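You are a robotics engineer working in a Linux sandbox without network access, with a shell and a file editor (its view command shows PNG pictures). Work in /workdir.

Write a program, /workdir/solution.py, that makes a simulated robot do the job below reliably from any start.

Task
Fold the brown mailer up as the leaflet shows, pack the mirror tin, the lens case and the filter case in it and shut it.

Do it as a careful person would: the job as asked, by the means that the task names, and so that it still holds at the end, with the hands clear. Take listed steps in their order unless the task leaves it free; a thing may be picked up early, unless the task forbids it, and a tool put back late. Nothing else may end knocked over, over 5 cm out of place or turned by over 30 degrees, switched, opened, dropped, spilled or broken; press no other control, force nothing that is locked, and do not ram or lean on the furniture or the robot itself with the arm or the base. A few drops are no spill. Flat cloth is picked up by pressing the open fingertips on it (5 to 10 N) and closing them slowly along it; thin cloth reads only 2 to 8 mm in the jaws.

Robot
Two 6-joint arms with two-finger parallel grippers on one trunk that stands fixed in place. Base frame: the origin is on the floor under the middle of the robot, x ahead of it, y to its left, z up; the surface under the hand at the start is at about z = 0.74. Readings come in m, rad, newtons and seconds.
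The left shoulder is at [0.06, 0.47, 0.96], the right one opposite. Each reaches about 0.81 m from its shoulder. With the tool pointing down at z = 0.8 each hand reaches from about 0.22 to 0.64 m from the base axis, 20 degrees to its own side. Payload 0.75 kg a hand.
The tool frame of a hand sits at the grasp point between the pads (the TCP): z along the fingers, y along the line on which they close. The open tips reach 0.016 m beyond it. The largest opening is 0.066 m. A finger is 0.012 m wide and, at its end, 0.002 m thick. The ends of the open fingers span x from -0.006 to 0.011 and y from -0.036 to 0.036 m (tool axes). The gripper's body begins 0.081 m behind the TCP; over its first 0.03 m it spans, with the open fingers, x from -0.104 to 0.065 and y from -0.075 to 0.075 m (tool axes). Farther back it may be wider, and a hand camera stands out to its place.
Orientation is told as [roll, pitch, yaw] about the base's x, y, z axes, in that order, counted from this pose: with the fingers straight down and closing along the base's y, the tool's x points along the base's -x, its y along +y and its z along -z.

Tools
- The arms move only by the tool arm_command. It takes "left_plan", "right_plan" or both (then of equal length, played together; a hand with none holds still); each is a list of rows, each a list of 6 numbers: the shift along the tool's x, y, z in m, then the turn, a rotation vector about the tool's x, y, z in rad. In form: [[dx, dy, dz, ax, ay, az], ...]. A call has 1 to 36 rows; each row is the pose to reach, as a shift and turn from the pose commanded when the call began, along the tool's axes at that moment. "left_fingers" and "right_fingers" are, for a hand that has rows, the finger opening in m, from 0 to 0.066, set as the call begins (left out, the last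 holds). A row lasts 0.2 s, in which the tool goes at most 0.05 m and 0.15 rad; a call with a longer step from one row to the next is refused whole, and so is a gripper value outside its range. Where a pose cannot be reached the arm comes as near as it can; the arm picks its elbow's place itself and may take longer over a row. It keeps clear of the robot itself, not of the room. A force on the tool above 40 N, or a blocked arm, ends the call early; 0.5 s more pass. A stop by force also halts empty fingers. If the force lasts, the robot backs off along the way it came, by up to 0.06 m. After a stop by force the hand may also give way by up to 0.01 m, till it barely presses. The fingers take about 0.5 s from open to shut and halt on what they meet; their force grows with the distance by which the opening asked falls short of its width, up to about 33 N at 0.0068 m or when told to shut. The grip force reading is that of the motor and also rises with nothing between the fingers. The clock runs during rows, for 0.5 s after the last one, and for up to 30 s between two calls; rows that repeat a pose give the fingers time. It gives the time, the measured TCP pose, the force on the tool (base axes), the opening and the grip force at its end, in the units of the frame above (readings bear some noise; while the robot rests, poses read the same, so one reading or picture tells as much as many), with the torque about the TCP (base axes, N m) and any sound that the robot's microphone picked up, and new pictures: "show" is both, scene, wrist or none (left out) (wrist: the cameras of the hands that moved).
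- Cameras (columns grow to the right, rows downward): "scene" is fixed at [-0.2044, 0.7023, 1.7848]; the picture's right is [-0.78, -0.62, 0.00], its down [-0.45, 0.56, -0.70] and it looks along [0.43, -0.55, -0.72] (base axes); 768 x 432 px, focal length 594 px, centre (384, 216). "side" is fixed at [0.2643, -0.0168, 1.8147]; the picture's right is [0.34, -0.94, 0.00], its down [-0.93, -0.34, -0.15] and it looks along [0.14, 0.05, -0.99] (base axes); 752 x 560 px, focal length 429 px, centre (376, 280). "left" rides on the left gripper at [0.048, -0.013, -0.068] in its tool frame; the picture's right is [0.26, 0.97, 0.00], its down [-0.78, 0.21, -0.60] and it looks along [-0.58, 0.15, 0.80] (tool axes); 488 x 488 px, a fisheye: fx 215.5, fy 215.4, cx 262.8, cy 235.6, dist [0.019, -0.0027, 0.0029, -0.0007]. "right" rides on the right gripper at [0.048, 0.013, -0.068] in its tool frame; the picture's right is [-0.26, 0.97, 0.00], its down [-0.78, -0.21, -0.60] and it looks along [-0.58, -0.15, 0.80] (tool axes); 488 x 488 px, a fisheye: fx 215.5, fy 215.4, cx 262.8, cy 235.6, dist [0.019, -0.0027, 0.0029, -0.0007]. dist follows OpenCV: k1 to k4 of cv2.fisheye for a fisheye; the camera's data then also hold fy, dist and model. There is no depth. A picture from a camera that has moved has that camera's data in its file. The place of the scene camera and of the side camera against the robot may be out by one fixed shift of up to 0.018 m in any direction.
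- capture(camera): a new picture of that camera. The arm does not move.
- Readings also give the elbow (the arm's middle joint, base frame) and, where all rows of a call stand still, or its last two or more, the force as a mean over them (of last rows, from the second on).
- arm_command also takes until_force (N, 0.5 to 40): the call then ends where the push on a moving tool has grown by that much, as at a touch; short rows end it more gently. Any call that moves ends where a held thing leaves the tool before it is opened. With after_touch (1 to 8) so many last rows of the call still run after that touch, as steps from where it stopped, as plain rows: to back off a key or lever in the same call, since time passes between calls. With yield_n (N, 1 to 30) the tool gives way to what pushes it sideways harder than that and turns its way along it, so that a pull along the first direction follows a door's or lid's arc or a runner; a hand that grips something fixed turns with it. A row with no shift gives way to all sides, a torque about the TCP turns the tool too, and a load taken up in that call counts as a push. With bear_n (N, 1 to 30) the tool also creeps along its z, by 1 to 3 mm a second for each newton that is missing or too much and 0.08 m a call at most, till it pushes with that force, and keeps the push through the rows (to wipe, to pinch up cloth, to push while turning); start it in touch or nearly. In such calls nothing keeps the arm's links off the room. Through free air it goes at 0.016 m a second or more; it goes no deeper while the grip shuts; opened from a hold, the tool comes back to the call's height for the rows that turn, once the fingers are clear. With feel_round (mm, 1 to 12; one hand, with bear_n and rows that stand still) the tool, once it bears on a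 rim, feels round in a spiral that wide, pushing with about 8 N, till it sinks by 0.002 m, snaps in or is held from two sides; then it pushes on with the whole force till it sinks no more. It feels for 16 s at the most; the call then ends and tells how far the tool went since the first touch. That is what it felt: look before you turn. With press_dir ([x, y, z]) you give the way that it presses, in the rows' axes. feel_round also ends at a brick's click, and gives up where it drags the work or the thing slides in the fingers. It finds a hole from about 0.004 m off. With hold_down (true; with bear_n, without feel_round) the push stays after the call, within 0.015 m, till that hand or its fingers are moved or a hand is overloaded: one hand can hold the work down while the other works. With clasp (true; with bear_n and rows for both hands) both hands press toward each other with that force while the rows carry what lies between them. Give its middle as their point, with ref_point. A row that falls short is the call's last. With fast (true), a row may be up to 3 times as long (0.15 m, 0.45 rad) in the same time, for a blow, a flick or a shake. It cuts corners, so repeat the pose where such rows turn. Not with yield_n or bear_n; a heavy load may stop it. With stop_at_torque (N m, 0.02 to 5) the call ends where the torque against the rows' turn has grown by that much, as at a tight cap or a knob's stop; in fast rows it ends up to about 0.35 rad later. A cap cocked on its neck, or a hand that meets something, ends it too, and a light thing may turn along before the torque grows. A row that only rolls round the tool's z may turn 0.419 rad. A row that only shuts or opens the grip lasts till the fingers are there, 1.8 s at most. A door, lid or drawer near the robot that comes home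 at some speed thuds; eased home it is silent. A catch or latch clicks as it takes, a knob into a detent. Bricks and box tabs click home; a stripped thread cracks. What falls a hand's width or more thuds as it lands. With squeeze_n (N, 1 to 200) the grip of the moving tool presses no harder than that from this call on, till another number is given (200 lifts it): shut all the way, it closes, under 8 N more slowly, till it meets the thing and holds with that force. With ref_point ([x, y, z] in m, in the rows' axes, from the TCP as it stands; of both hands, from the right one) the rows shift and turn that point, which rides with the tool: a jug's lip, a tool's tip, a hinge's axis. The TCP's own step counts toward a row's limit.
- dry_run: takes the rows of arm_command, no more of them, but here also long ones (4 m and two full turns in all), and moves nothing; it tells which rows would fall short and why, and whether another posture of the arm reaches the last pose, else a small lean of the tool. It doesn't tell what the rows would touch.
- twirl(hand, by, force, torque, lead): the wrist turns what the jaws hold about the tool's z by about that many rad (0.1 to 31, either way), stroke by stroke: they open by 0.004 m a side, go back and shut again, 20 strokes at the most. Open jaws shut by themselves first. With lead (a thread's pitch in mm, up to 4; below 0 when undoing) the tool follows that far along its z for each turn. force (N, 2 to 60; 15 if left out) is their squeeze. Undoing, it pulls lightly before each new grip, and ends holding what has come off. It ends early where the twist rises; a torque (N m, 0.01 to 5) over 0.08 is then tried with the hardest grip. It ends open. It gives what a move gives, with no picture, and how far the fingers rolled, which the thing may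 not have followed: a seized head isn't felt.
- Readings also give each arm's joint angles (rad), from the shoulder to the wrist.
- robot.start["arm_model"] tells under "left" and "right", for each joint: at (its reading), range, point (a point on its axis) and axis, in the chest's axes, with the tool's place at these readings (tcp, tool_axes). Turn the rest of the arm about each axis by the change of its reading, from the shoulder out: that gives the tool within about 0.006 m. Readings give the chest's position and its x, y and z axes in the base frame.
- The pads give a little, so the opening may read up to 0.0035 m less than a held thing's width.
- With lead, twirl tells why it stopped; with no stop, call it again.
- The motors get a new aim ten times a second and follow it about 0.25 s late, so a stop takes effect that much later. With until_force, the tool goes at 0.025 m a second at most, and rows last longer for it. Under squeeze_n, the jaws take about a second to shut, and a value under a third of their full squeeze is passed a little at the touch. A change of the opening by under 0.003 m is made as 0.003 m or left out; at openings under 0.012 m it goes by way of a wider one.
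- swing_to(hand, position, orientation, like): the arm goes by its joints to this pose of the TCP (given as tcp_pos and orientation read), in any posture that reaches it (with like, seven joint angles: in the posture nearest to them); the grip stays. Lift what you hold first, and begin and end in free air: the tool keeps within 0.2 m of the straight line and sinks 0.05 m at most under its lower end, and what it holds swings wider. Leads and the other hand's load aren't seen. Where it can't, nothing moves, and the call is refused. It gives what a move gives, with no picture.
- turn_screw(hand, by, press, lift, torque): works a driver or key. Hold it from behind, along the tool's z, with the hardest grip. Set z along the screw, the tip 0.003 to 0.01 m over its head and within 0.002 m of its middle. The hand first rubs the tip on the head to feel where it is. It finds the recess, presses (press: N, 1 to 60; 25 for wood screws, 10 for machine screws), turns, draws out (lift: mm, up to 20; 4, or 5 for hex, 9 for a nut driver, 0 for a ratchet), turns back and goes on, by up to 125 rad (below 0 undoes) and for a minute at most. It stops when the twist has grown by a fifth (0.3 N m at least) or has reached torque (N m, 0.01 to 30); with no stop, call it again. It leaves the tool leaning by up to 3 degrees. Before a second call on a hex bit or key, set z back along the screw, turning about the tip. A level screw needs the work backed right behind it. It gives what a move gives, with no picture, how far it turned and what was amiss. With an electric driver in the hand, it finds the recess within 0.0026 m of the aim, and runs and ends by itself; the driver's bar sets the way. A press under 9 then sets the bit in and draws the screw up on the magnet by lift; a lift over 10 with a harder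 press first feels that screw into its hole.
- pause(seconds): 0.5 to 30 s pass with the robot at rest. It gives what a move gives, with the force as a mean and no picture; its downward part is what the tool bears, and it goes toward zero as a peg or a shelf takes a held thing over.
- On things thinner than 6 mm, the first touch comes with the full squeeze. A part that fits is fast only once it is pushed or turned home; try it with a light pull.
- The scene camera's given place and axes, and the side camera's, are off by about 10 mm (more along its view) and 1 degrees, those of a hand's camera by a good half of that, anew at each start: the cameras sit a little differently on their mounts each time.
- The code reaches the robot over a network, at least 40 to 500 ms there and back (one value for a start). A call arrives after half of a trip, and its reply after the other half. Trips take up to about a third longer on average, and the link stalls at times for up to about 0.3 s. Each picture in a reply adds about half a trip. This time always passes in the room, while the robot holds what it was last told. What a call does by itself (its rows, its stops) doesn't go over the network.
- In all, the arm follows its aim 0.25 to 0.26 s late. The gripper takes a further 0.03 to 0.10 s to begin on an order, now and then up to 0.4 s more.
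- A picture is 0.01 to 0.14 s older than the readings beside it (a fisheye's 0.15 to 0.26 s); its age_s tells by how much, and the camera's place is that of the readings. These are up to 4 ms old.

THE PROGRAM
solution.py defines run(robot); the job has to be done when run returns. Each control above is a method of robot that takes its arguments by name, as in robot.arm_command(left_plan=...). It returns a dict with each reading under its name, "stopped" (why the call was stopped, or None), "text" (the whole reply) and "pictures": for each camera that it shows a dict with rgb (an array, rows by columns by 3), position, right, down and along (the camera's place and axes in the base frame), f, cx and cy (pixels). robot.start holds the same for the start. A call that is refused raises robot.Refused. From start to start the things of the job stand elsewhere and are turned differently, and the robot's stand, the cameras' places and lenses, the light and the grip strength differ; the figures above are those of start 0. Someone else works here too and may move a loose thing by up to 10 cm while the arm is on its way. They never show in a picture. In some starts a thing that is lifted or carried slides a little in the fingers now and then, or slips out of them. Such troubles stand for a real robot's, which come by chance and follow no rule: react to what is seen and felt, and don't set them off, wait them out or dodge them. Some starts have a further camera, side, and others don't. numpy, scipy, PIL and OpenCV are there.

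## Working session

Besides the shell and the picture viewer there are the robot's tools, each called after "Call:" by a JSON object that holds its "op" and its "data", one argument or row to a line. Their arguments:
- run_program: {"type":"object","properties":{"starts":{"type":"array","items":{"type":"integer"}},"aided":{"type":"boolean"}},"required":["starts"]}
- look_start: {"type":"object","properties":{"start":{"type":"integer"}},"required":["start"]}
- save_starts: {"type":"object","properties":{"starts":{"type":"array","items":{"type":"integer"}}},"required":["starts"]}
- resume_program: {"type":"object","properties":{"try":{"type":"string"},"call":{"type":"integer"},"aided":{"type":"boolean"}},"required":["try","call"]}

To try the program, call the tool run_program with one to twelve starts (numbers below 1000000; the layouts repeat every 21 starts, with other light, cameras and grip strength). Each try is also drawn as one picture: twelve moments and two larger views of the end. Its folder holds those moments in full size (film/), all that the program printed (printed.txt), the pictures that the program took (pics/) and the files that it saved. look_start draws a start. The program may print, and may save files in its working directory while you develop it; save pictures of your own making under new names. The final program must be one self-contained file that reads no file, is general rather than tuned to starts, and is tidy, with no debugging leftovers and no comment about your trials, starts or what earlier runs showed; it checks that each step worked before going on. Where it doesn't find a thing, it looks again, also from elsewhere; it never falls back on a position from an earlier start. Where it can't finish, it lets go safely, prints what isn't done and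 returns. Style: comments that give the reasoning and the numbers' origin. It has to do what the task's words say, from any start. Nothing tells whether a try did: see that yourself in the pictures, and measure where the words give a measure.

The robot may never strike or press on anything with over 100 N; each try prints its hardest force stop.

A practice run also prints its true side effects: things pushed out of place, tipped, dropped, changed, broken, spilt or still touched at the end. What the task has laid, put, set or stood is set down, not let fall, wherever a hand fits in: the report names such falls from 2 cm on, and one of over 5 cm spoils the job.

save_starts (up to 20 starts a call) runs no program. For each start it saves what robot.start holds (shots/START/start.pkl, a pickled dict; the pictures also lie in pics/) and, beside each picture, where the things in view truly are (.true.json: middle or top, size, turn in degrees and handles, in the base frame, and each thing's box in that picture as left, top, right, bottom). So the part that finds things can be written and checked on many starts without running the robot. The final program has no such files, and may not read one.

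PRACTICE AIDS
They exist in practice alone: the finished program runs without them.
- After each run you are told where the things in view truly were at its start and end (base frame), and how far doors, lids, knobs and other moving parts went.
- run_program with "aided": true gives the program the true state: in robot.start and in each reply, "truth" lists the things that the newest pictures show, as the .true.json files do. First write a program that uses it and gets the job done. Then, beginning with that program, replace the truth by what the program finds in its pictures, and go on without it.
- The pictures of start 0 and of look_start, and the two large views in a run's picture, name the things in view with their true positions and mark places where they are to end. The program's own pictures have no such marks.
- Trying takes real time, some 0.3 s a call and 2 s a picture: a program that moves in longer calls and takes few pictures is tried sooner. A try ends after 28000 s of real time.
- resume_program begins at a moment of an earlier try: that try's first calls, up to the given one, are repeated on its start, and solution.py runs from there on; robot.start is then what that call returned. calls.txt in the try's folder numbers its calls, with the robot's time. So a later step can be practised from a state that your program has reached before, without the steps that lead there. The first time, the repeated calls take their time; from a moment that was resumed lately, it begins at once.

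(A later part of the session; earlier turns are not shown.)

```bash
cd /workdir; cat src/d_view.py src/e_fit.py; cat x22.py
```

```text
# ------------------------------------------------------------------------------------------------------------ seeing

class View:
    """A picture of a hand's camera, with its colours counted from the table's so that the light's cast drops out.

    warm is log(red / blue), rosy is log(red / green), light is the log of the brightness.
    """

    def __init__(self, arm, reply):
        self.arm, self.lens = arm, reply['pictures'][arm.hand]
        self.q = np.delete(A(reply[arm.hand + '_joint angles']), 2)
        self.opening = reply[arm.hand + '_grip_width'] * 1000
        p, R = forward(arm.hand, self.q)
        u, _, v = np.linalg.svd(np.column_stack([self.lens[key] for key in ('right', 'down', 'along')]))
        self.told_mount = R.T @ (A(self.lens['position']) * 1000 - p), R.T @ u @ v
        self.locate()
        self.rgb = cv2.GaussianBlur(self.lens['rgb'].astype(np.float32), (0, 0), .7)
        log = np.log(self.rgb + 8)
        maps = np.dstack([log[..., 0] - log[..., 2], log[..., 0] - log[..., 1], log.mean(2)])
        glare = np.uint8(self.rgb.max(2) > 250)
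        spots = sample(np.dstack([maps, glare]), self.project(grid((280, 560), (-450, 450), 10, TABLE))).reshape(-1, 4)
        spots = spots[spots[:, 2] > np.percentile(spots[:, 2], 95) - .7]
        table = bare_table(spots)
        # Overexposed table reads white, and so cooler than it is. The rest of it, and this camera's other pictures, tell
        # its colour. Glare that is larger than a label seen from near by (1500 px) is given that colour.
        if np.sum(spots[:, 3] == 0) > 30:
            arm.tints.append(bare_table(spots[spots[:, 3] == 0])[:2])
            table[:2] = arm.tints[-1]
        if arm.tints:
            table[:2] = np.clip(table[:2], *np.median(arm.tints, 0) + [[-.03], [.03]])
        self.maps = maps - table
        _, patches, sizes, _ = cv2.connectedComponentsWithStats(glare)
        wide = (sizes[patches, cv2.CC_STAT_AREA] > 2500) & (glare > 0)
        self.maps[wide, :2] = np.maximum(self.maps[wide, :2], 0)

    def mount(self, change):
        return self.told_mount[0] + change[:3], rot(change[3:]) @ self.told_mount[1]

    def seat(self, offsets, change):
        (p, R), (t, M) = forward(self.arm.hand, self.q + offsets), self.mount(change)
        return p + R @ t, R @ M

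    def locate(self):
        self.pose = self.seat(self.arm.offsets, self.arm.mount)

    def bend(self, angle):
        """The fisheye's radius, in focal lengths, for an angle off its axis. The polynomial holds to the corners only."""
        return angle * np.polyval([*self.lens['dist'][::-1], 1], np.minimum(angle, 1.6) ** 2)

    def project(self, points, pose=None):
        p, R = pose or self.pose
        local = (points - p) @ R
        radius = np.hypot(local[..., 0], local[..., 1]) + 1e-9
        scale = self.bend(np.arctan2(radius, local[..., 2])) / radius
        return local[..., :2] * scale[..., None] * [self.lens['f'], self.lens['fy']] + [self.lens['cx'], self.lens['cy']]


def bare_table(spots):
    """The table's colour among these samples: card is warmer, and the lesser part."""
    return np.median(spots[abs(spots[:, 0] - np.percentile(spots[:, 0], 25)) < .1, :3], 0)


def grid(x_range, y_range, step, z):
    x, y = np.meshgrid(np.arange(*x_range, step), np.arange(*y_range, step), indexing='ij')
    return np.dstack([x, y, np.full(x.shape, z)]).astype(float)


def sample(image, pixels):
    """The image at these pixels; outside it, a value that reads as black."""
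    pixels = np.clip(pixels, -9, 9999).astype(np.float32)
    return cv2.remap(image, pixels[..., 0], pixels[..., 1], cv2.INTER_LINEAR, borderValue=(0, 0, -9))


DARK = -.95         # the black fingers and arms are darker than this against the table
WARM = .165         # halfway between the table in the card's glow and the brightest card


def find_edges(view, pixels, normals, reach, contrast):
    """The best edge along each normal, as its pixel and its strength. contrast rates the maps inside and outside."""
    steps = np.arange(-reach - 1.5, reach + 1.51, .5)
    profile = sample(view.maps, pixels[:, None] + steps[:, None] * normals[:, None])
    steps = steps[3:-3]
    strength = contrast(profile[:, :-6], profile[:, 6:]) * np.exp(-.5 * (steps / (1.5 * reach)) ** 2)
    k, i = np.clip(strength.argmax(1), 1, len(steps) - 2), np.arange(len(pixels))
    before, best, after = strength[i, k - 1], strength[i, k], strength[i, k + 1]
    offset = steps[k] + .5 * np.clip(.5 * (before - after) / (before - 2 * best + after - 1e-9), -1, 1)
    return pixels + offset[:, None] * normals, best


def image_normals(view, pose, points, along, out):
    pixels = view.project(points, pose)
    tangent = view.project(points + .1 * along, pose) - pixels
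    normals = unit(tangent[:, ::-1] * [1, -1] + 1e-12)
    return pixels, normals * np.sign(((view.project(points + .1 * out, pose) - pixels) * normals).sum(1))[:, None]


def track(match, spread, reaches):
    """Fits changes of known spread to edges that are searched anew over ever shorter reaches (px).

    match(x, reach) returns the function that gives the distances to the edges found. Gives the changes, their
    information matrix and the last distances.
    """
    x, steps = np.zeros(len(spread)), np.diag(spread) / 1000
    for reach in reaches:
        distances, scale = match(x, reach), max(.6, reach / 4)
        for _ in range(3):
            r = distances(x)
            J = np.column_stack([distances(x + step) - r for step in steps]) / np.diag(steps)
            weights = .25 / (scale ** 2 + r ** 2)       # neighbouring points err alike, so four count as one
            information = J.T @ (J * weights[:, None]) + np.diag(spread ** -2.)
            x = x - np.linalg.solve(information, J.T @ (weights * r) + x / spread ** 2)
    return x, information, distances(x)


def rim_points(frames, which):
    return np.einsum('nij,nj->ni', frames[0][RIM_PANEL[which]], RIM_POINT[which]) + frames[1][RIM_PANEL[which]]


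def outline(view, pose, frames):
    """The rim points at which the mailer ends against the background: their numbers, pixels and outward normals."""
    R, points = frames[0][RIM_PANEL], rim_points(frames, slice(None))
    rays = points - pose[0]
    out, face = np.einsum('nij,nj->ni', R, RIM_OUT), R[:, :, 2] * np.sign(RIM_POINT[:, 2:])
    which = np.flatnonzero((rays * out).sum(1) * (rays * face).sum(1) < 0)
    along = np.einsum('nij,nj->ni', R[which], RIM_ALONG[which])
    rays, aside = unit(rays[which]), unit(np.cross(rays[which], along))
    aside *= np.sign((aside * (out + face)[which]).sum(1))[:, None]
    free = np.ones(len(which), bool)
    for gap in (.02, .003):         # rad: about 4 px and 1 px
        free[free] = np.isinf(cast(frames, pose[0], (rays + gap * aside)[free]))
    return which[free], *image_normals(view, pose, points[which[free]], along[free], aside[free])


def card_contrast(inside, outside):
    lit = (outside[..., 2] > DARK) & (inside[..., 2] > DARK - .4) & (inside[..., 0] > WARM / 2)
    return np.where(lit, inside[..., 0] - outside[..., 0], 0)


def fit_mailer(views, state, loose, slop, reaches):
    """Fits the entries of the state named in loose (name: spread) and each camera's pose (slop: mm, degrees).

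    Gives the state, the cameras' poses and the share of the outline that lies on edges.
    """
    def unpack(x):
        poses = [(view.pose[0] + c[:3], rot(c[3:]) @ view.pose[1])
                 for view, c in zip(views, x[len(loose):].reshape(-1, 6))]
        return dict(state, **{name: state[name] + change for name, change in zip(loose, x)}), poses

    def match(x, reach):
        now, poses = unpack(x)
        frames, found = placed(now), []
        seen.clear()
        for view, pose in zip(views, poses):
            which, pixels, normals = outline(view, pose, frames)
            edges, strength = find_edges(view, pixels, normals, reach, card_contrast)
            good = strength > .1
            found.append((which[good], edges[good], normals[good]))
            seen.append(np.sum(sample(view.maps, (pixels + 2 * normals)[None])[..., 2] > DARK))

        def distances(x):
            now, poses = unpack(x)
            frames = placed(now)
            return np.concatenate([((view.project(rim_points(frames, which), pose) - edges) * normals).sum(1)
                                   for view, pose, (which, edges, normals) in zip(views, poses, found)])
        return distances

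    seen = []
    spread = A([*loose.values()] + ([slop[0]] * 3 + [np.radians(slop[1])] * 3) * len(views), float)
    x, _, distances = track(match, spread, reaches)
    return *unpack(x), np.sum(abs(distances) < 1.2) / max(sum(seen), 60)


def follow_mailer(views, before, changes, far=False):
    """The mailer after a step that was to make these changes, and the share of its outline that lies on edges.

    First its silhouette is moved till it covers the most card, then its outline is fitted. far searches the table.
    """
    expected, loose = dict(before, **changes), {'front', 'back', 'lid', 'tuck'} | set(changes) & set(HINGES)
    cards = []
    for view in views:
        warm, _, light = np.moveaxis(view.maps, -1, 0)
        # What is dark and not warm may be a finger in front of the card, so it counts for nothing.
        cards.append(np.clip((warm - WARM) / .05, -1. * (light > DARK + .35), 1) * (light > 2 * DARK))

    def merit(state):
        """In pixels. A crease leaves its expected angle only for more than the model's faults could gain."""
        doubt = sum(min(abs(state[name] - expected[name]), 40) * 3 if name in loose else 200 * (state[name] != expected[name])
                    for name in HINGES)
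        return sum(card[footprint(state, view.project, card.shape) > 0].sum() for view, card in zip(views, cards)) - doubt

    def moved(state, **shifts):
        return dict(state, **{name: state[name] + shift for name, shift in shifts.items()})

    def climb(state, steps, names):
        best = merit(state)
        for step in steps:
            last = None
            while best != last:
                last = best
                for name, sign in product(names, (1, -1)):
                    trial = moved(state, **{name: sign * step / (2 if name == 'yaw' else 1)})
                    best, state = max((best, state), (merit(trial), trial), key=lambda pair: pair[0])
        return state

    def settle(state):
        for options in [[side_wall(hand, angles) for angles in (HALF_UP, SPRUNG, LOCKED)] for hand in HANDS] + [
                [{name: angle} for angle in range(-20, 101, 12)] for name in HINGES]:
            state = max([state] + [dict(state, **option) for option in options], key=merit)
        # An outer wall stands only if the inner one is hooked over the ears.
        held = {name: angle for hand in HANDS if state[hand + ' outer'] > 75 for name, angle in side_wall(hand, LOCKED).items()}
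        spreads = {name: 5 if name in loose or state[name] != expected[name] else 1 for name in HINGES if name not in held}
        state = climb(dict(state, **held), (6, 2), [*PLACE, *(name for name in spreads if spreads[name] > 1)])
        state, _, share = fit_mailer(views, state, dict(spreads, x=6, y=6, yaw=3), (1.5, .4), (8, 5, 3, 3))
        return state, share

    guesses = [expected, before]
    if far:
        shifts = product(range(-120, 121, 40), range(-160, 161, 40), range(-60, 61, 20))
        guesses = sorted((moved(guess, x=x, y=y, yaw=yaw) for (x, y, yaw), guess in product(shifts, guesses)), key=merit)[-8:]
    guesses = sorted((climb(guess, (24, 10, 4), PLACE) for guess in guesses), key=merit)
    return max(map(settle, guesses[-3 if far else -1:]), key=lambda found: found[1])


def finger_edges(opening):
    """Points on the fingers' straight edges (tool axes), the edges' directions, and the way out of the finger."""
    points, along, out = [], [], []
    for side in (-1, 1):
        # The tip's end, the pad's far edge and the back's near edge, with y counted from the pad's tip.
        for a, b, stops in (((8.5, -.2, 16), (-1.2, -.2, 16), np.linspace(.25, .75, 6)),
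                            ((-1.2, -.2, 16), (-17.2, 4.1, -30), np.linspace(.06, 1, 14)),
                            ((15.9, 17, -20), (8.5, 1.8, 16), np.linspace(.2, .92, 12))):
            a, b = ((A(end) + [0, opening / 2, 0]) * [1, side, 1] for end in (a, b))
            for u in stops:
                points.append(a + (b - a) * u)
                along.append(unit(b - a))
                out.append(side)
    return A(points), A(along), A(out)


def fit_mount(views):
    """Where the camera truly sits on its hand, from the fingers' outlines: the change and its information matrix."""
    points, along, side = finger_edges(OPEN)

    def match(x, reach):
        found = []
        for view in views:
            pixels = view.project(points, view.mount(x))
            tangent = view.project(points + .1 * along, view.mount(x)) - pixels
            normals = unit(tangent[:, ::-1] * [-1, 1]) * side[:, None]
            edges, strength = find_edges(view, pixels, normals, reach, lambda inside, outside: np.where(
                inside[..., 2] < DARK / 2, np.exp(outside[..., 2]) - np.exp(inside[..., 2]), 0))
            found.append((edges, normals * (strength > .2)[:, None] / np.sqrt(len(views))))
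        return lambda x: np.concatenate([((view.project(points, view.mount(x)) - edges) * normals).sum(1)
                                         for view, (edges, normals) in zip(views, found)])

    return track(match, A([5.] * 3 + [.007] * 3), (35, 30, 20, 12, 8, 5, 3, 3))[:2]


def calibrate(arms, mounts, sightings, places):
    """Finds the joints' offsets, the cameras' mounts and the blank's places that explain all sightings together.

    A sighting is (view, number of the blank's place, the camera's pose in the blank's frame). Gives the places and
    each sighting's miss in mm.
    """
    def misses(x):
        out = []
        for view, number, (p_seen, R_seen) in sightings:
            own, (px, py, yaw) = x[12 * HANDS.index(view.arm.hand):][:12], x[24 + 3 * number:][:3]
            p, R = view.seat(own[:6], own[6:])
            R_blank = R @ R_seen.T
            out.append(np.r_[p - R_blank @ p_seen - [px, py, TABLE], rot_vector(R_blank @ rot_z(-yaw)) * 250])
        return A(out)

    def residuals(x):
        # The offsets' spread is the told 2 to 6 degrees of the hand, most of which lies in the light wrist.
        priors = [np.r_[own[:6] / A([.015, .015, .015, .04, .04, .04]),
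                        np.linalg.cholesky(mounts[hand][1]).T @ (own[6:] - mounts[hand][0])]
                  for hand, own in zip(HANDS, x[:24].reshape(2, 12))]
        return np.concatenate([misses(x).ravel(), *priors, (x[24:] - np.ravel(places)) / 100])

    start = np.concatenate([np.r_[arms[hand].offsets, arms[hand].mount] for hand in HANDS] + [np.ravel(places)])
    x = least_squares(residuals, start, x_scale='jac', loss='soft_l1', f_scale=2).x
    for hand, own in zip(HANDS, x[:24].reshape(2, 12)):
        arms[hand].offsets, arms[hand].mount = own[:6], own[6:]
    return x[24:].reshape(-1, 3), np.linalg.norm(misses(x), axis=1)


class Plan:
    """The table from above, put together from views."""
    X, Y = (60, 820), (-620, 720)

    def __init__(self, views, step, height, dark=DARK):
        self.step, self.points = step, grid(self.X, self.Y, step, TABLE + height)
        self.layers = A([sample(view.maps, view.project(self.points)) for view in views])
        # The view that spends most pixels on a cell counts by far the most. Those by a finger are of no sure colour.
        self.weights = A([cv2.erode(np.float32(layer[..., 2] > dark), np.ones((3, 3))) for layer in self.layers])
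        for view, weights in zip(views, self.weights):
            rays = view.pose[0] - self.points
            weights *= (1e5 * rays[..., 2] / np.linalg.norm(rays, axis=-1) ** 3) ** 2

    def mean(self, feature):
        """A feature of the colours, over the views that see each cell; 0 where none does."""
        total = sum(feature(*np.moveaxis(layer, -1, 0)) * weights for layer, weights in zip(self.layers, self.weights))
        return np.float32(total / (self.weights.sum(0) + 1e-12))

    def cell(self, points):
        """Column and row."""
        return (points[..., 1::-1] - [self.Y[0], self.X[0]]) / self.step

    def best(self, scores):
        """The best of {turn: map of scores}, as x, y, turn, score."""
        turn = max(scores, key=lambda turn: scores[turn].max())
        i = np.unravel_index(scores[turn].argmax(), scores[turn].shape)
        return *self.points[i][:2], turn, scores[turn][i]


def find_blank(views):
    """The flat blank at any place and turn, or None."""
    plan = Plan(views, 5, CARD)
    card = plan.mean(lambda warm, rosy, light: np.clip((warm - WARM) / .05, -1, 1))
    scores = {}
    for yaw in range(-180, 180, 4):
        shape = footprint(flat_mailer(0, 0, yaw), lambda p: p[..., 1::-1] / plan.step + 56, (113, 113))
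        scores[yaw] = cv2.filter2D(card, -1, shape / shape.sum(), borderType=cv2.BORDER_CONSTANT)
    x, y, yaw, score = plan.best(scores)
    return flat_mailer(x, y, yaw) if score > .45 else None


# Length, width, whether round, the height at which its colour shows, and that colour as a number from 0 to 1.
# The cases are coloured all over; the tin's bright side mirrors the table, so only its grey top stands out.
THINGS = {
    'lens case': (46, 46, False, 8, lambda warm, rosy, light: np.clip((-warm - .35) / .4, 0, 1)),
    'filter case': (58, 40, False, 8, lambda warm, rosy, light: np.clip((rosy - .3) / .3, 0, 1)),
    'mirror tin': (50, 50, True, 16, lambda warm, rosy, light: np.clip(-warm / .14, 0, 1) * (abs(rosy) < .25))}
THING_HEIGHT = 16.


def find_thing(name, views, allowed, packed=False):
    """x, y and the direction of the thing's length, or None. allowed tells at which points it may lie."""
    length, width, disc, height, colour = THINGS[name]
    plan = Plan(views, 2, height + CARD * packed, DARK - 1.5 * packed)      # it is dark between the walls
    plan.layers[..., 0] -= WARM * packed        # and the ground is card there
    own, foreign = plan.mean(colour), 1 - plan.mean(lambda *c: 1 - colour(*c))
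    cases = plan.mean(lambda *c: THINGS['lens case'][4](*c) + THINGS['filter case'][4](*c))
    # Its colour has to end at its edge. A case has a white label, and the tin is not to be taken for that.
    u, v = np.moveaxis(grid((-50, 51), (-50, 51), plan.step, 0)[..., :2], -1, 0)
    scores, allowed = {}, allowed(plan.points[..., :2])
    for turn in [0] if disc else range(0, 90 if length == width else 180, 3):
        c, s = cs(turn)
        edge = np.hypot(u, v) - length / 2 if disc else np.maximum(abs(u * c + v * s) - length / 2,
                                                                   abs(v * c - u * s) - width / 2)
        body = np.clip(.5 - edge / 2, 0, 1) * (edge > (-99 if disc else -7))
        ring, label = np.clip(.5 + edge / 2, 0, 1) * (edge < 12), 1. * (edge < (0 if disc else -14))
        scores[turn] = (cv2.filter2D(own, -1, body / body.sum()) - cv2.filter2D(foreign, -1, ring / ring.sum())
                        - cv2.filter2D(cases, -1, label / label.sum()) * (4 if disc else .5)) * allowed
    x, y, turn, score = plan.best(scores)
    return A([x, y, turn]) if score > .25 else None
# scores of the true thing and of the best false hit in all saved hover and survey views
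import sys
src=open('lib.py').read().replace('/workdir/src/[a-y]',f'/workdir/{sys.argv[1]}/[a-y]'); exec(src)
def load2(path,arms):
    d=pickle.load(open(path,'rb'))
    for x in d['views']: a=arms[x['hand']]; a.offsets,a.mount=x['offsets'],x['mount']
    d['V']=[thaw(x,arms[x['hand']]) for x in d['views']]; return d
_b=Plan.best; last={}
def best(s,sc): r=_b(s,sc); last['r']=r; return r
Plan.best=best
if __name__=='__main__':
  for run in sorted(sum((glob.glob('runs/'+p) for p in sys.argv[2:]),[])):
    arms={h:Arm(h) for h in HANDS}; out=run[5:]+' '
    for f in sorted(glob.glob(run+'/survey_*')+glob.glob(run+'/hover_*'),key=lambda f:f[-7:]):
        d=load2(f,arms)
        if d.get('name','mirror tin')!='mirror tin': continue
        t=A(d['T']['mirror tin']['centre'][:2])*1e3; hover='hover' in f
        if hover and np.linalg.norm(d['V'][0].pose[0][:2]-t)>250: 
            find_thing('mirror tin',d['V'],lambda p:np.linalg.norm(p-d['V'][0].pose[0][:2],axis=-1)<200); out+='X%.2f '%last['r'][3]; continue
        find_thing('mirror tin',d['V'],lambda p:np.linalg.norm(p-t,axis=-1)<25); a=last['r']
        find_thing('mirror tin',d['V'],lambda p:(np.linalg.norm(p-t,axis=-1)>45)&((np.linalg.norm(p-t,axis=-1)<150) if hover else in_reach(p))); b=last['r']
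        out+='%s%.2f/%.2f%s '%('h' if hover else 'S',a[3],b[3],'(%.0f,%.0f)'%b[:2] if b[3]>.25 else '')
    print(out)
```

```bash
cd /workdir; cat src/h_job.py
```

```text
# ----------------------------------------------------------------------------------------------------------- the job

# The flat blank lies near the robot so that its lid clears the leaflet. With the back wall up it moves out, to give
# the hands room between the front wall and the robot's stand.
FLAT_SPOT, WORK_SPOT = spot(315., 0.), spot(390., 0.)
WORK_ZONE = 345.        # to either side: the side wall's edge, an open hand beyond it and half a thing

HOME = (170, 0, 135), aim(0, 50)        # each camera looks at the mailer from its side
PROFILE = (118, -100, 70), aim(-80, 70)         # and along a side wall, which shows its strips and the back ear
OVERVIEW = (230, 0, 230), aim(0, 65)
OUTLOOKS = [((480, 0, 260), aim(0, 80)), ((330, 120, 260), aim(-30, 75)), ((330, -60, 260), aim(0, 85, 60))]
# Poses round the blank that turn each joint far enough to tell its offset from the others.
TOUR = [((150, 0, 130), aim(0, 50)), ((150, 0, 100), aim(0, 28)), ((120, 20, 120), aim(0, 45, 90)),
        ((60, 20, 130), aim(0, 85, 90)), ((50, 0, 130), aim(0, 80)), ((60, -10, 130), rot_x(10) @ aim(0, 85, -90))]
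ROUNDS = 'right', 'right', 'left', 'left', 'right', 'left'      # the hand that folds, attempt by attempt


def in_reach(points):
    return (points[..., 0] > 190) & (points[..., 0] < 680) & (points[..., 1] > -520)


class Job:
    def __init__(self, robot):
        self.rig = Rig(robot)
        self.mailer, self.spot = None, FLAT_SPOT
        self.things = {}            # name: x, y and turn, as last seen on the table
        self.packed = {}            # name: x and y in the mailer's frame
        self.sightings, self.places = [], []
        self.profiles = False       # whether each look takes in the side walls' profiles as well
        self.slack = 2              # how far astray the mailer may lie for the next step

    # ---- finding out where things are

    def pictures(self, plans):
        self.rig.move(plans, dict.fromkeys(plans, OPEN), travel=True, hold=2, show='wrist')
        return [View(self.rig.arms[hand], self.rig.last) for hand in plans]

    def pictures_from(self, pose, place=WORK_SPOT):
        return self.pictures({hand: Side(self.rig, hand, place).tip(*pose) for hand in HANDS})

    def survey(self, views=()):
        """Finds the flat blank, calibrates the arms on it and finds the things. Gives the views of the table."""
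        for outlook in OUTLOOKS:
            views = [*views, *self.pictures_from(outlook), *self.pictures_from(OVERVIEW)]
            self.mailer = find_blank(views)
            tour = self.calibrate() if self.mailer else None
            if tour:
                break
            views = []
        else:
            raise Trouble('the flat blank is not to be seen')
        views += tour
        for view in views:
            view.locate()
        for name in THINGS:
            self.search(name, views)
        return views

    def calibrate(self):
        """Each hand in turn looks at the flat blank from all round. Gives the views, or None if they disagree."""
        views = []
        for hand in HANDS:
            y = min(self.mailer['y'], 20) if hand == 'right' else max(self.mailer['y'], -20)
            side = Side(self.rig, hand, spot(np.clip(self.mailer['x'], 330, 400), y))
            for pose in TOUR:
                views += self.pictures({hand: side.tip(*pose)})
            side.go(side.tip(*OVERVIEW), travel=True)
        arms, places = self.rig.arms, self.places + [[self.mailer[key] for key in PLACE]]
        before = {hand: (arm.offsets, arm.mount) for hand, arm in arms.items()}
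        mounts = {hand: fit_mount([view for view in views if view.arm.hand == hand]) for hand in HANDS}
        if not self.sightings:
            for hand in HANDS:
                arms[hand].mount = mounts[hand][0]
        for reaches in ((30, 30, 20, 12, 6, 3), (12, 6, 3, 3)):
            turn, origin, sightings = rot_z(self.mailer['yaw']), A([self.mailer['x'], self.mailer['y'], TABLE]), []
            for view in views:
                view.locate()
                _, ((p, R),), share = fit_mailer([view], self.mailer, {}, (20, 4), reaches)
                if share > .7:
                    sightings.append((view, len(self.places), (turn.T @ (p - origin), turn.T @ R)))
            if min(sum(view.arm.hand == hand for view, _, _ in sightings) for hand in HANDS) < 3:
                break
            places, misses = calibrate(arms, mounts, self.sightings + sightings, places)
            self.mailer = flat_mailer(*places[-1])
        else:
            if np.percentile(misses, 75) < 5:
                self.sightings, self.places = self.sightings + sightings, places.tolist()
                for hand in HANDS:
                    self.rig.take_over(hand)
                return views
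        for hand, arm in arms.items():
            arm.offsets, arm.mount = before[hand]
        return None

    def search(self, name, views=()):
        """Finds a thing on the table in these views, or else in new ones from elsewhere."""
        for pose in (None, *OUTLOOKS, OVERVIEW) if views else (*OUTLOOKS, OVERVIEW):
            views = [*views, *(self.pictures_from(pose) if pose else ())]
            self.things[name] = find_thing(name, views, in_reach)
            if self.things[name] is not None:
                return
        del self.things[name]
        raise Trouble(f'the {name} is not to be seen')

    def look(self, changes):
        """Follows the mailer through a step; if it is not where it should be, searches for it."""
        x, y = pivot(dict(self.mailer, **changes))
        place, found = spot(np.clip(x - 35, 315, 430), np.clip(y, -60, 60)), []
        for hand, arm in self.rig.arms.items():
            if not arm.sure:
                side = Side(self.rig, hand, place)
                side.go(side.tip(*HOME), OPEN, travel=True)
                self.rig.swing(hand, side.tip(*HOME))
        for pose, far in ((HOME, False), (HOME, True), (OVERVIEW, True), (OUTLOOKS[1], True)):
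            views = self.pictures_from(pose, place)
            found.append((*follow_mailer(views, self.mailer, changes, far), views))
            mailer, share, views = max(found, key=lambda fit: fit[1])
            if share > .8:
                break
        if share < .65:
            raise Trouble('the mailer is not to be seen')
        if self.profiles and self.astray(mailer) < 2.5:
            place = {key: mailer[key] for key in PLACE}
            closer, share = follow_mailer(views + self.profile_pictures(place), dict(self.mailer, **place),
                                          dict(changes, **place))
            mailer = closer if share > .65 else mailer
        self.mailer = mailer

    def profile_pictures(self, place):
        sides, over = [Side(self.rig, hand, place) for hand in HANDS], ((150, -100, 135), aim(-55, 70))
        views = self.pictures({side.hand: [side.tip(*over), side.tip(*PROFILE)] for side in sides})
        self.rig.move({side.hand: [side.tip(*over), side.tip(*HOME)] for side in sides}, travel=True)
        return views

    def look_inside(self):
        side = Side(self.rig, 'left' if self.mailer['y'] > 0 else 'right', self.mailer)
        view, = self.pictures({side.hand: side.tip([0, -20, 130], aim(0, 90, -90))})
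        side.go(side.tip([170, -20, 135], aim(0, 80, -70)), travel=True)
        mailer, (view.pose,), _ = fit_mailer([view], self.mailer, dict(x=4, y=4, yaw=1, lid=3), (1.5, .4), (10, 6, 3, 3))
        found = {name: find_thing(name, [view], lambda p: np.all(abs(in_frame(mailer, p)) < [68, 34], -1), packed=True)
                 for name in THINGS}
        self.packed = {name: in_frame(mailer, thing[:2]) for name, thing in found.items() if thing is not None}

    # ---- taking a step

    def attempt(self, step, hand):
        """Takes a step, and looks what has come of it. If it is cut short, the hands let go first."""
        try:
            changes = step(Side(self.rig, hand, self.mailer), Side(self.rig, OTHER[hand], self.mailer), self.mailer)
            self.rig.effort, self.slack = 1., 2
        except Trouble as trouble:
            print(f'A step was broken off: {trouble}.')
            changes, self.slack = {}, 1
            self.rig.let_go(hand)
        self.look(changes)

    def astray(self, mailer):
        """How far the mailer is off its spot, in units of 12 mm and 3 degrees."""
        return max(np.linalg.norm(pivot(self.spot) - pivot(mailer)) / 12, abs(wrap(self.spot['yaw'] - mailer['yaw'])) / 3)

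    def centre(self):
        """Brings the mailer to its spot if it has strayed from there, turning it by up to 50 degrees at a stroke."""
        for slack in (self.slack, *[1] * 7, 2, 2, 3):
            mailer, overhung = self.mailer, self.mailer['tuck'] > 25
            if self.astray(mailer) < (3 if overhung else slack):
                return
            away, turn = np.linalg.norm(pivot(self.spot) - pivot(mailer)), wrap(self.spot['yaw'] - mailer['yaw'])
            turn = 0 if away > 50 and abs(turn) > 20 else turn / np.ceil(abs(turn) / 50 + 1e-6)
            goal = about(pivot(self.spot), mailer['yaw'] + turn)
            if overhung:
                step = partial(slide, goal)
            elif max(mailer[hand + ' outer'] for hand in HANDS) > 8 and mailer['front'] > 60:
                step = partial(carry, goal)
            else:
                flat = max(mailer[name] for name in HINGES) < 6
                step = partial(drag, goal, HANDLES if flat else both_halves([(125, 0)]))
            self.attempt(step, 'right' if turn < 0 else 'left')
        raise Trouble('the mailer does not come to its spot')

    def fold(self, step, hand):
        self.centre()
        self.attempt(step, hand)

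    def repeat(self, step, hands, done):
        for hand in hands:
            if not done():
                self.fold(step, hand)
        if not done():
            raise Trouble('the card does not stay folded')

    # ---- handling the things

    @contextmanager
    def carrying(self, grip):
        """Looks at a thing from right above and picks it up. If the way on fails, the thing is put back."""
        name = grip.name
        if name not in self.things:
            self.search(name)
        hand = 'left' if self.things[name][1] > 0 else 'right'
        for _ in range(7):
            before = self.things.pop(name)
            side = grip.frame(self.rig, hand, before)
            if side is None:
                self.things[name] = draw_nearer(self.rig, hand, before)
                continue
            view, = self.pictures({hand: grip.pose(side, 0, 0, 90)})
            thing = find_thing(name, [view], lambda p: np.linalg.norm(p - before[:2], axis=-1) < 150)
            if thing is None:
                self.search(name)
                continue
            self.things[name], side = thing, grip.frame(self.rig, hand, thing)
            if side and np.linalg.norm(thing[:2] - before[:2]) < 25:
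                break
        else:
            raise Trouble(f'the {name} cannot be got at')
        side.go(grip.pose(side, 0, 0, 50), travel=True)
        side.go(grip.pose(side, 0, 0, 0), step=15, hold=1)
        side.go(grip.pose(side, 0, 0, 0), 0, hold=4, squeeze_n=200)
        grip.check(side)
        try:
            side.go(grip.pose(side, 0, 0, LOW), hold=1)
            grip.check(side)
            yield hand
        except Trouble:
            self.rig.take_over(hand)
            p, R = self.rig.pose(hand)
            if self.rig.opening(hand) > 10:
                side.go([(A([*p[:2], TABLE + HIGH + 30]), R), grip.pose(side, 0, 0, HIGH)], travel=True)
                grip.set_down(side)
            raise

    def needed_room(self, plan):
        """How far each cell lies outside what the blank sweeps on its way to its spot and what the hands work in."""
        way, (x, y, _) = pivot(FLAT_SPOT) - pivot(self.mailer), np.moveaxis(plan.points, -1, 0)
        swept = np.linalg.norm(plan.points[..., :2] - pivot(FLAT_SPOT), axis=2) < SWEEP
        for u in np.linspace(0, 1, 5):
            moved = dict(self.mailer, x=self.mailer['x'] + way[0] * u, y=self.mailer['y'] + way[1] * u)
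            swept |= footprint(moved, plan.cell, swept.shape) > 0
        return np.min([clearance(~swept, plan) - 45, abs(y) - WORK_ZONE, x - 280], 0)

    def parking_place(self, name, hand, plan):
        """The nearest place on bare table that is not needed and leaves an open hand room."""
        bare = plan.mean(lambda warm, rosy, light: (abs(warm) < .12) & (abs(rosy) < .12) & (abs(light) < .45)) > .5
        x, y, _ = np.moveaxis(plan.points, -1, 0)
        for other, thing in self.things.items():
            bare[np.hypot(x - thing[0], y - thing[1]) < (48 if other == name else 36)] = other == name
        bare |= footprint(self.mailer, plan.cell, bare.shape) > 0
        room, thing = clearance(cv2.medianBlur(bare.astype(np.uint8), 3), plan), self.things[name]
        cost = np.hypot(x - thing[0], y - thing[1]) + np.hypot(x - 380, abs(y) - 380) + 20 * np.maximum(85 - room, 0)
        cost[(self.needed_room(plan) < 15) | (y * MIRROR[hand] > 0) | (x > 540) | (abs(y) > 590)] = np.inf
        return plan.points[np.unravel_index(cost.argmin(), cost.shape)][:2]

    def park(self, name, plan, F, G, mailer):
        """Leaves a thing out of the way with its length along x, as it is taken for packing."""
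        grip = Grip(name)
        with self.carrying(grip) as hand:
            place = self.parking_place(name, hand, plan)
            side = grip.frame(self.rig, hand, [*place, 0])
            if side is None:
                raise Trouble(f'there is no place for the {name}')
            side.go(grip.pose(side, 0, 0, LOW), travel=True)
            grip.check(side)
        grip.set_down(side)
        self.things[name] = A([*place, 0.])
        return {}

    def put_in(self, name, F, G, mailer):
        """Sets a thing down in the middle of the widest free stretch, as far as that leaves the fingers room.

        The first two lie toward the lid. The filter case is held by its near end, where the fingers pass them.
        """
        grip, y = (Grip(name, 3, 14), -2) if name == 'filter case' else (Grip(name, 22), 16)
        taken = sorted((x - THINGS[other][1] / 2, x + THINGS[other][1] / 2) for other, (x, _) in self.packed.items())
        gaps = np.reshape([-PACKING_END[name], *np.ravel(taken), PACKING_END[name]], (-1, 2))
        middle = np.clip(max(gaps, key=np.diff).mean(), -24, 24) if taken else -24
        with self.carrying(grip) as hand:
            side, x = Side(self.rig, hand, mailer), middle * MIRROR[hand]
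            side.go([grip.pose(side, 215, -10, LOW), grip.pose(side, 175, -10, HIGH)], travel=True)
            grip.check(side)
            side.go([grip.pose(side, 120, -10, HIGH), grip.pose(side, x, y, HIGH)], travel=True)
            for shift in (0, 4, -4, 8, -8, 0):      # a hand that stays high has the thing on a neighbour's edge
                side.go(grip.pose(side, x + shift, y, 27), step=14)
                grip.check(side)
                side.go(grip.pose(side, x + shift, y, CARD), step=10, hold=1)
                if side.where()[2] < CARD + Grip.HEIGHT + 6:
                    break
        side.go(grip.pose(side, x + shift, y, CARD), grip.width + 6, hold=2)
        side.go([grip.pose(side, x + shift, y, 35), grip.pose(side, x, y, 85)], step=15)
        side.go(grip.pose(side, 170, -10, 110), travel=True)
        return {}

    # ---- the stages

    def lay_out(self):
        """Clears the middle of the table and lays the blank square there. The second round sees it from nearer by."""
        views = [] if self.mailer else [View(arm, self.rig.robot.start) for arm in self.rig.arms.values()]
        for hand in HANDS:
            self.rig.swing(hand, Side(self.rig, hand, WORK_SPOT).tip(*OVERVIEW))
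        for first_views in (views, ()):
            plan = Plan(self.survey(first_views), 5, 0)
            self.look({})
            for name in list(THINGS) * 3:
                if name not in self.things:
                    self.search(name)
                column, row = np.round(plan.cell(self.things[name])).astype(int)
                if self.needed_room(plan)[row, column] < 0:
                    self.attempt(partial(self.park, name, plan), 'left')
            self.centre()

    def back_wall(self):
        for hand in ROUNDS:
            if self.mailer['back'] < 12:
                self.fold(crease_wing, hand)
            if self.mailer['back'] < 28 and max(self.mailer[hand + ' wing'] + 5, self.mailer['back']) > 12:
                self.fold(lift_back, hand)
            if self.mailer['back'] >= 28:
                self.fold(fold_back, hand)
            if self.mailer['back'] > 72:
                self.spot = WORK_SPOT
                return
        raise Trouble('the back wall does not stand')

    def front_wall(self):
        for hand in ROUNDS:
            if self.mailer['front'] < 16:
                self.fold(crease_front, hand)
            if 7 < self.mailer['front'] < 28:
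                self.fold(lift_front, hand)
            if self.mailer['front'] >= 28:
                self.fold(fold_front, hand)
            if self.mailer['front'] > 72:
                return
        raise Trouble('the front wall does not stand')

    def ears(self):
        self.profiles = True
        for hand, wall in product(ROUNDS[1:3], ('front', 'back')):
            self.repeat(partial(fold_ear, wall), [hand] * 4, lambda: self.mailer[f'{hand} {wall} ear'] > 70)

    def side_walls(self):
        for hand in ROUNDS[:4]:
            if self.mailer['lid'] > 3 or self.mailer[hand + ' wing'] > 7:
                self.fold(lean_lid, hand)
        for hand in ROUNDS[1:3]:
            def angle(strip):
                return self.mailer[f'{hand} {strip}']

            clicks = self.rig.clicks
            for _ in range(3):
                if angle('outer') < 8:
                    self.fold(crease_side, hand)
                if angle('outer') < 25 and sum(map(angle, STRIPS)) > 9:
                    self.fold(lift_side, hand)
                if angle('outer') >= 25:
                    self.fold(roll_side if angle('outer') < 80 else lock_side, hand)
                if angle('outer') >= 80:
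                    self.fold(seat_side, hand)
                if angle('outer') >= 80 and self.rig.clicks > clicks:
                    break
            if angle('outer') < 80:
                raise Trouble(f'the {hand} wall does not lock')
        self.profiles = False

    def pack(self):
        """The fingers need 30 mm beside a thing, so the first two are set down short of their ends and drawn there."""
        for name in 'mirror tin', 'lens case', 'filter case':
            for _ in range(5):
                if name not in self.packed:
                    self.fold(partial(self.put_in, name), 'left')
                    self.look_inside()
            for other in list(self.packed) * 3:
                if other in self.packed and self.misplaced(other):
                    thing = self.packed[other]
                    self.fold(partial(draw_to_end, other, thing), 'right' if thing[0] > 0 else 'left')
                    self.look_inside()
        if len(self.packed) < len(THINGS):
            raise Trouble(f'only these are seen in the mailer: {", ".join(self.packed)}')

    def misplaced(self, name):
        """Whether a packed thing lies in a wing's way, or short of its end with its half of the mailer to itself."""
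        x = self.packed[name][0]
        beyond = abs(x) + THINGS[name][1] / 2 - PACKING_END[name]
        alone = all(other * np.sign(x) < abs(x) - 65 for key, (other, _) in self.packed.items() if key != name)
        return beyond > 3.5 or (beyond < -6 and alone and name != 'filter case')

    def flaps(self):
        for hand in ROUNDS[1:3]:
            self.repeat(fold_wing, [hand] * 4, lambda: self.mailer[hand + ' wing'] > 84)
        self.repeat(fold_tuck, ROUNDS[2:], lambda: self.mailer['tuck'] > 38)

    def lid(self):
        for hand in ROUNDS[2:]:
            if not tucked(self.mailer):
                if lid_angle(self.mailer) > 12:
                    self.fold(fold_tuck, hand)
                self.flaps()
            self.fold(shut_lid, hand)
            if lid_angle(self.mailer) > 84:      # seen against the walls' top edges, it reads up to 5 low
                return
        raise Trouble('the lid does not stay shut')

    def work(self, stages):
        """Each stage goes by what it sees, so one that was held up can be taken again. Gives those not done."""
        for setbacks in range(3):
            try:
                if setbacks and self.mailer:
                    self.look({})
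                while stages:
                    stages[0][1](self)
                    stages = stages[1:]
                break
            except Trouble as trouble:
                print(f'Held up at {stages[0][0]}: {trouble}.')
                self.rig.let_go('left')
        return [name for name, _ in stages]


def clearance(free, plan):
    """For each cell, the distance to the nearest one that is not free."""
    return cv2.distanceTransform(free.astype(np.uint8), cv2.DIST_L2, 5) * plan.step


STAGES = [('laying the blank out', Job.lay_out), ('the back wall', Job.back_wall), ('the front wall', Job.front_wall),
          ('the ears', Job.ears), ('the side walls', Job.side_walls), ('packing', Job.pack),
          ('the wings and the tuck flap', Job.flaps), ('shutting the lid', Job.lid)]


def run(robot):
    not_done = Job(robot).work(STAGES)
    print(f'Not done: {", ".join(not_done)}.' if not_done else 'The mailer is folded, packed and shut.')
```

```bash
cd /workdir; cat lib.py; ls runs/072_start57; cat runs/072_start57/log.txt | tail -60
```

```text
import sys,os,pickle,json,glob,time
for _f in sorted(glob.glob('/workdir/src/[a-y]_*.py')): exec(open(_f).read())
from PIL import Image
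np.set_printoptions(precision=2, suppress=True, linewidth=200)
def start_views(s):
    d=pickle.load(open(f'shots/{s}/start.pkl','rb')); return [View(Arm(h),d) for h in HANDS]
def start_truth(s):
    T={}
    for f in glob.glob(f'shots/{s}/pics/*.true.json'):
        for t in json.load(open(f))['things']: T[t['name']]=t
    return T
def tile(ims,cols,name,sc=1):
    ims=[np.dstack([i]*3) if i.ndim==2 else i for i in ims]; ims=[cv2.resize(np.clip(i,0,255).astype(np.uint8),None,fx=sc,fy=sc,interpolation=cv2.INTER_AREA if sc<1 else cv2.INTER_CUBIC) for i in ims]
    h=max(i.shape[0] for i in ims);w=max(i.shape[1] for i in ims); W=np.zeros((h*((len(ims)+cols-1)//cols),w*cols,3),np.uint8)
    for k,i in enumerate(ims): W[k//cols*h:k//cols*h+i.shape[0],k%cols*w:k%cols*w+i.shape[1]]=i
    Image.fromarray(W).save(f'v/{name}.png')
def fake_view(hand,pose):
    v=start_views(16)[HANDS.index(hand)]; v.q=inverse(hand,*pose[:2]); v.locate(); return v
def finger_mask(hand):
    f=f'v/mask_{hand}.npy'
    if not os.path.exists(f): np.save(f,np.mean([start_views(s)[HANDS.index(hand)].maps[...,2]<DARK for s in range(20)],0))
    return np.load(f)
def draw(v,state,im,pose=None,col=(0,255,0),sc=1):
    pose=pose or v.pose; fr=placed(state); P=rim_points(fr,slice(None)); d=np.linalg.norm(P-pose[0],axis=1); vis=cast(fr,pose[0],unit(P-pose[0]))>d-2
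    for u in v.project(P[vis],pose): cv2.circle(im,tuple(np.round((u+.5)*sc*16-8).astype(int)),6,col,-1,cv2.LINE_AA,4)
    return im
def folded(n,x=390,y=0):
    s=flat_mailer(x,y,-90)
    if n>=1: s['back']=85
    if n>=2: s['front']=85
    for h in HANDS:
        if n>=3: s[h+' front ear']=s[h+' back ear']=89
        if n>=4: s[h+' outer']=s[h+' top']=s[h+' inner']=s['back']=s['front']=90
        if n>=5: s[h+' wing']=93; s['tuck']=50
    if n>=6: s['lid']=s['tuck']=90
    return s
exec(open('/workdir/src/z_dev.py').read())
def load(path):
    d=pickle.load(open(path,'rb')); arms={}
    for x in d['views']:
        a=arms.setdefault(x['hand'],Arm(x['hand'])); a.offsets,a.mount=x['offsets'],x['mount']
    d['V']=[thaw(x,arms[x['hand']]) for x in d['views']]; return d
def plan_image(V,step=3,h=0):
    p=Plan(V,step,h); L=A([sample(v.rgb,v.project(p.points)) for v in V]); return ((L*p.weights[...,None]).sum(0)/(p.weights.sum(0)[...,None]+1e-12))[::-1,::-1],p
calls.txt
film
film.png
hover_020.pkl
hover_313.pkl
hover_331.pkl
hover_333.pkl
hover_335.pkl
hover_345.pkl
hover_356.pkl
hover_357.pkl
hover_371.pkl
hover_379.pkl
hover_405.pkl
hover_436.pkl
hover_438.pkl
hover_440.pkl
hover_442.pkl
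hover_451.pkl
hover_463.pkl
hover_473.pkl
hover_485.pkl
hover_501.pkl
hover_512.pkl
hover_524.pkl
hover_534.pkl
hover_536.pkl
hover_538.pkl
hover_549.pkl
inside_321.pkl
inside_343.pkl
inside_355.pkl
inside_369.pkl
inside_378.pkl
inside_394.pkl
inside_404.pkl
inside_419.pkl
inside_429.pkl
inside_449.pkl
inside_459.pkl
inside_471.pkl
inside_481.pkl
inside_492.pkl
inside_508.pkl
inside_520.pkl
inside_532.pkl
inside_545.pkl
inside_557.pkl
log.txt
look_019.pkl
look_030.pkl
look_033.pkl
look_036.pkl
look_039.pkl
look_042.pkl
look_045.pkl
look_062.pkl
look_071.pkl
look_081.pkl
look_091.pkl
look_094.pkl
look_102.pkl
look_110.pkl
look_119.pkl
look_133.pkl
look_147.pkl
look_161.pkl
look_175.pkl
look_188.pkl
look_203.pkl
look_218.pkl
look_244.pkl
look_251.pkl
look_266.pkl
look_281.pkl
look_305.pkl
look_312.pkl
look_319.pkl
look_329.pkl
look_341.pkl
look_353.pkl
look_367.pkl
look_376.pkl
look_392.pkl
look_402.pkl
look_417.pkl
look_427.pkl
look_434.pkl
look_447.pkl
look_457.pkl
look_469.pkl
look_479.pkl
look_490.pkl
look_497.pkl
look_506.pkl
look_518.pkl
look_530.pkl
look_543.pkl
look_555.pkl
pics
printed.txt
solution.py
state_019.pkl
state_030.pkl
state_033.pkl
state_036.pkl
state_039.pkl
state_042.pkl
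state_045.pkl
state_062.pkl
state_071.pkl
state_081.pkl
state_091.pkl
state_094.pkl
state_102.pkl
state_110.pkl
state_119.pkl
state_133.pkl
state_147.pkl
state_161.pkl
state_175.pkl
state_188.pkl
state_203.pkl
state_218.pkl
state_244.pkl
state_251.pkl
state_266.pkl
state_281.pkl
state_305.pkl
state_312.pkl
state_319.pkl
state_321.pkl
state_329.pkl
state_341.pkl
state_343.pkl
state_353.pkl
state_355.pkl
state_367.pkl
state_369.pkl
state_376.pkl
state_378.pkl
state_392.pkl
state_394.pkl
state_402.pkl
state_404.pkl
state_417.pkl
state_419.pkl
state_427.pkl
state_429.pkl
state_434.pkl
state_447.pkl
state_449.pkl
state_457.pkl
state_459.pkl
state_469.pkl
state_471.pkl
state_479.pkl
state_481.pkl
state_490.pkl
state_492.pkl
state_497.pkl
state_506.pkl
state_508.pkl
state_518.pkl
state_520.pkl
state_530.pkl
state_532.pkl
state_543.pkl
state_545.pkl
state_555.pkl
state_557.pkl
survey_018.pkl
survey_061.pkl
trace.pkl
447 1226s put_in l 392 2 -90 f90 b90 l-9 lfe89 lbe89 lo90 lt94 li85 rfe90 rbe90 ro90 rt87 ri92 | -3 -1 -0 lt-4 li+5
  inside {'lens': [-48.0, 22.0], 'filt': [24.0, -2.0]} [('lens', -46.0, 21.0, 11.0, 177), ('filt', 24.0, -5.0, 11.0, -91)]
  mirr2 [-8.0, -1.0, -21.0] 0.42
  mirr1 None 0.08
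  mirr2 [90.0, -579.0, -21.0] 0.34
  TROUBLE 452 what is to be dragged lies out of reach ['put_in', '__enter__', 'carrying']
457 1260s put_in l 392 2 -90 f90 b90 l-9 lfe89 lbe89 lo90 lt94 li85 rfe90 rbe90 ro90 rt87 ri92 | -3 -1 -0 lt-4 li+5
  inside {'lens': [-47.0, 22.0], 'filt': [25.0, -4.0]} [('lens', -46.0, 21.0, 11.0, 177), ('filt', 24.0, -5.0, 11.0, -91)]
  mirr2 [88.0, -579.0, -21.0] 0.34
  mirr1 None 0.15
  mirr2 [110.0, -187.0, -21.0] 0.34
  TROUBLE 464 what is to be dragged lies out of reach ['put_in', '__enter__', 'carrying']
469 1305s put_in l 392 2 -90 f90 b90 l-9 lfe89 lbe89 lo90 lt94 li85 rfe90 rbe90 ro90 rt87 ri92 | -3 -1 -0 lt-4 li+5
  inside {'lens': [-47.0, 22.0], 'filt': [25.0, -4.0]} [('lens', -46.0, 21.0, 11.0, 177), ('filt', 24.0, -5.0, 11.0, -91)]
  mirr2 [110.0, -185.0, -21.0] 0.35
  mirr1 None 0.17
  mirr2 [90.0, -577.0, -21.0] 0.34
  TROUBLE 474 what is to be dragged lies out of reach ['put_in', '__enter__', 'carrying']
479 1344s put_in l 392 2 -90 f90 b90 l-9 lfe89 lbe89 lo90 lt94 li85 rfe90 rbe90 ro90 rt87 ri92 | -3 -1 -0 lt-4 li+5
  inside {'lens': [-47.0, 22.0], 'filt': [25.0, -4.0]} [('lens', -46.0, 21.0, 11.0, 177), ('filt', 24.0, -5.0, 11.0, -91)]
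  mirr2 [92.0, -579.0, -21.0] 0.35
  mirr1 [110.0, -575.0, -21.0] 0.27
  TROUBLE 485 what is to be dragged lies out of reach ['put_in', '__enter__', 'carrying']
490 1384s put_in l 392 2 -90 f90 b90 l-9 lfe89 lbe89 lo90 lt94 li85 rfe90 rbe90 ro90 rt87 ri92 | -3 -1 -0 lt-4 li+5
  inside {'lens': [-48.0, 22.0], 'filt': [24.0, -2.0]} [('lens', -46.0, 21.0, 11.0, 177), ('filt', 24.0, -5.0, 11.0, -91)]
HELD UP only these are seen in the mailer: lens case, filter case 492
497 1406s put_in l 392 2 -90 f90 b90 l-9 lfe89 lbe89 lo90 lt94 li85 rfe90 rbe90 ro90 rt87 ri92 | -3 -1 -0 lt-4 li+5
  mirr2 [92.0, -577.0, -21.0] 0.35
  mirr1 [110.0, -573.0, -21.0] 0.27
  TROUBLE 501 what is to be dragged lies out of reach ['put_in', '__enter__', 'carrying']
506 1436s put_in l 392 2 -90 f90 b90 l-9 lfe89 lbe89 lo90 lt94 li85 rfe90 rbe90 ro90 rt87 ri92 | -3 -1 -0 lt-4 li+5
  inside {'lens': [-47.0, 21.0], 'filt': [25.0, -3.0]} [('lens', -46.0, 21.0, 11.0, 177), ('filt', 24.0, -5.0, 11.0, -91)]
  mirr2 [94.0, -577.0, -21.0] 0.33
  mirr1 None 0.13
  mirr2 [110.0, -183.0, -21.0] 0.36
  TROUBLE 513 what is to be dragged lies out of reach ['put_in', '__enter__', 'carrying']
518 1482s put_in l 392 2 -90 f90 b90 l-9 lfe89 lbe89 lo90 lt94 li85 rfe90 rbe90 ro90 rt87 ri92 | -3 -1 -0 lt-4 li+5
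  inside {'lens': [-47.0, 22.0], 'filt': [25.0, -2.0]} [('lens', -46.0, 21.0, 11.0, 177), ('filt', 24.0, -5.0, 11.0, -91)]
  mirr2 [94.0, -577.0, -21.0] 0.35
  mirr1 None 0.14
  mirr2 [110.0, -185.0, -21.0] 0.37
  TROUBLE 525 what is to be dragged lies out of reach ['put_in', '__enter__', 'carrying']
530 1529s put_in l 392 2 -90 f90 b90 l-9 lfe89 lbe89 lo90 lt94 li85 rfe90 rbe90 ro90 rt87 ri92 | -2 -1 -0 lt-4 li+5
  inside {'lens': [-48.0, 22.0], 'filt': [24.0, -3.0]} [('lens', -46.0, 21.0, 11.0, 177), ('filt', 24.0, -5.0, 11.0, -91)]
  mirr2 [-8.0, -1.0, -21.0] 0.64
  mirr1 None 0.05
  mirr2 [-8.0, -1.0, -21.0] 0.60
  mirr1 None 0.05
  mirr2 [110.0, -201.0, -21.0] 0.37
  mirr1 [206.0, -161.0, -21.0] 0.30
  TROUBLE 538 what is to be dragged lies out of reach ['put_in', '__enter__', 'carrying']
543 1576s put_in l 392 2 -90 f90 b90 l-9 lfe89 lbe89 lo90 lt94 li85 rfe90 rbe90 ro90 rt87 ri92 | -3 -1 -0 lt-4 li+5
  inside {'lens': [-47.0, 22.0], 'filt': [25.0, -3.0]} [('lens', -46.0, 21.0, 11.0, 177), ('filt', 24.0, -5.0, 11.0, -91)]
  mirr2 [94.0, -577.0, -21.0] 0.34
  mirr1 None 0.12
  mirr2 [-8.0, -1.0, -21.0] 0.64
  TROUBLE 550 what is to be dragged lies out of reach ['put_in', '__enter__', 'carrying']
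555 1622s put_in l 392 2 -90 f90 b90 l-9 lfe89 lbe89 lo90 lt94 li85 rfe90 rbe90 ro90 rt87 ri92 | -3 -0 -0 lt-4 li+5
  inside {'lens': [-47.0, 21.0], 'filt': [25.0, -3.0]} [('lens', -46.0, 21.0, 11.0, 177), ('filt', 24.0, -5.0, 11.0, -91)]
HELD UP only these are seen in the mailer: lens case, filter case 557
```

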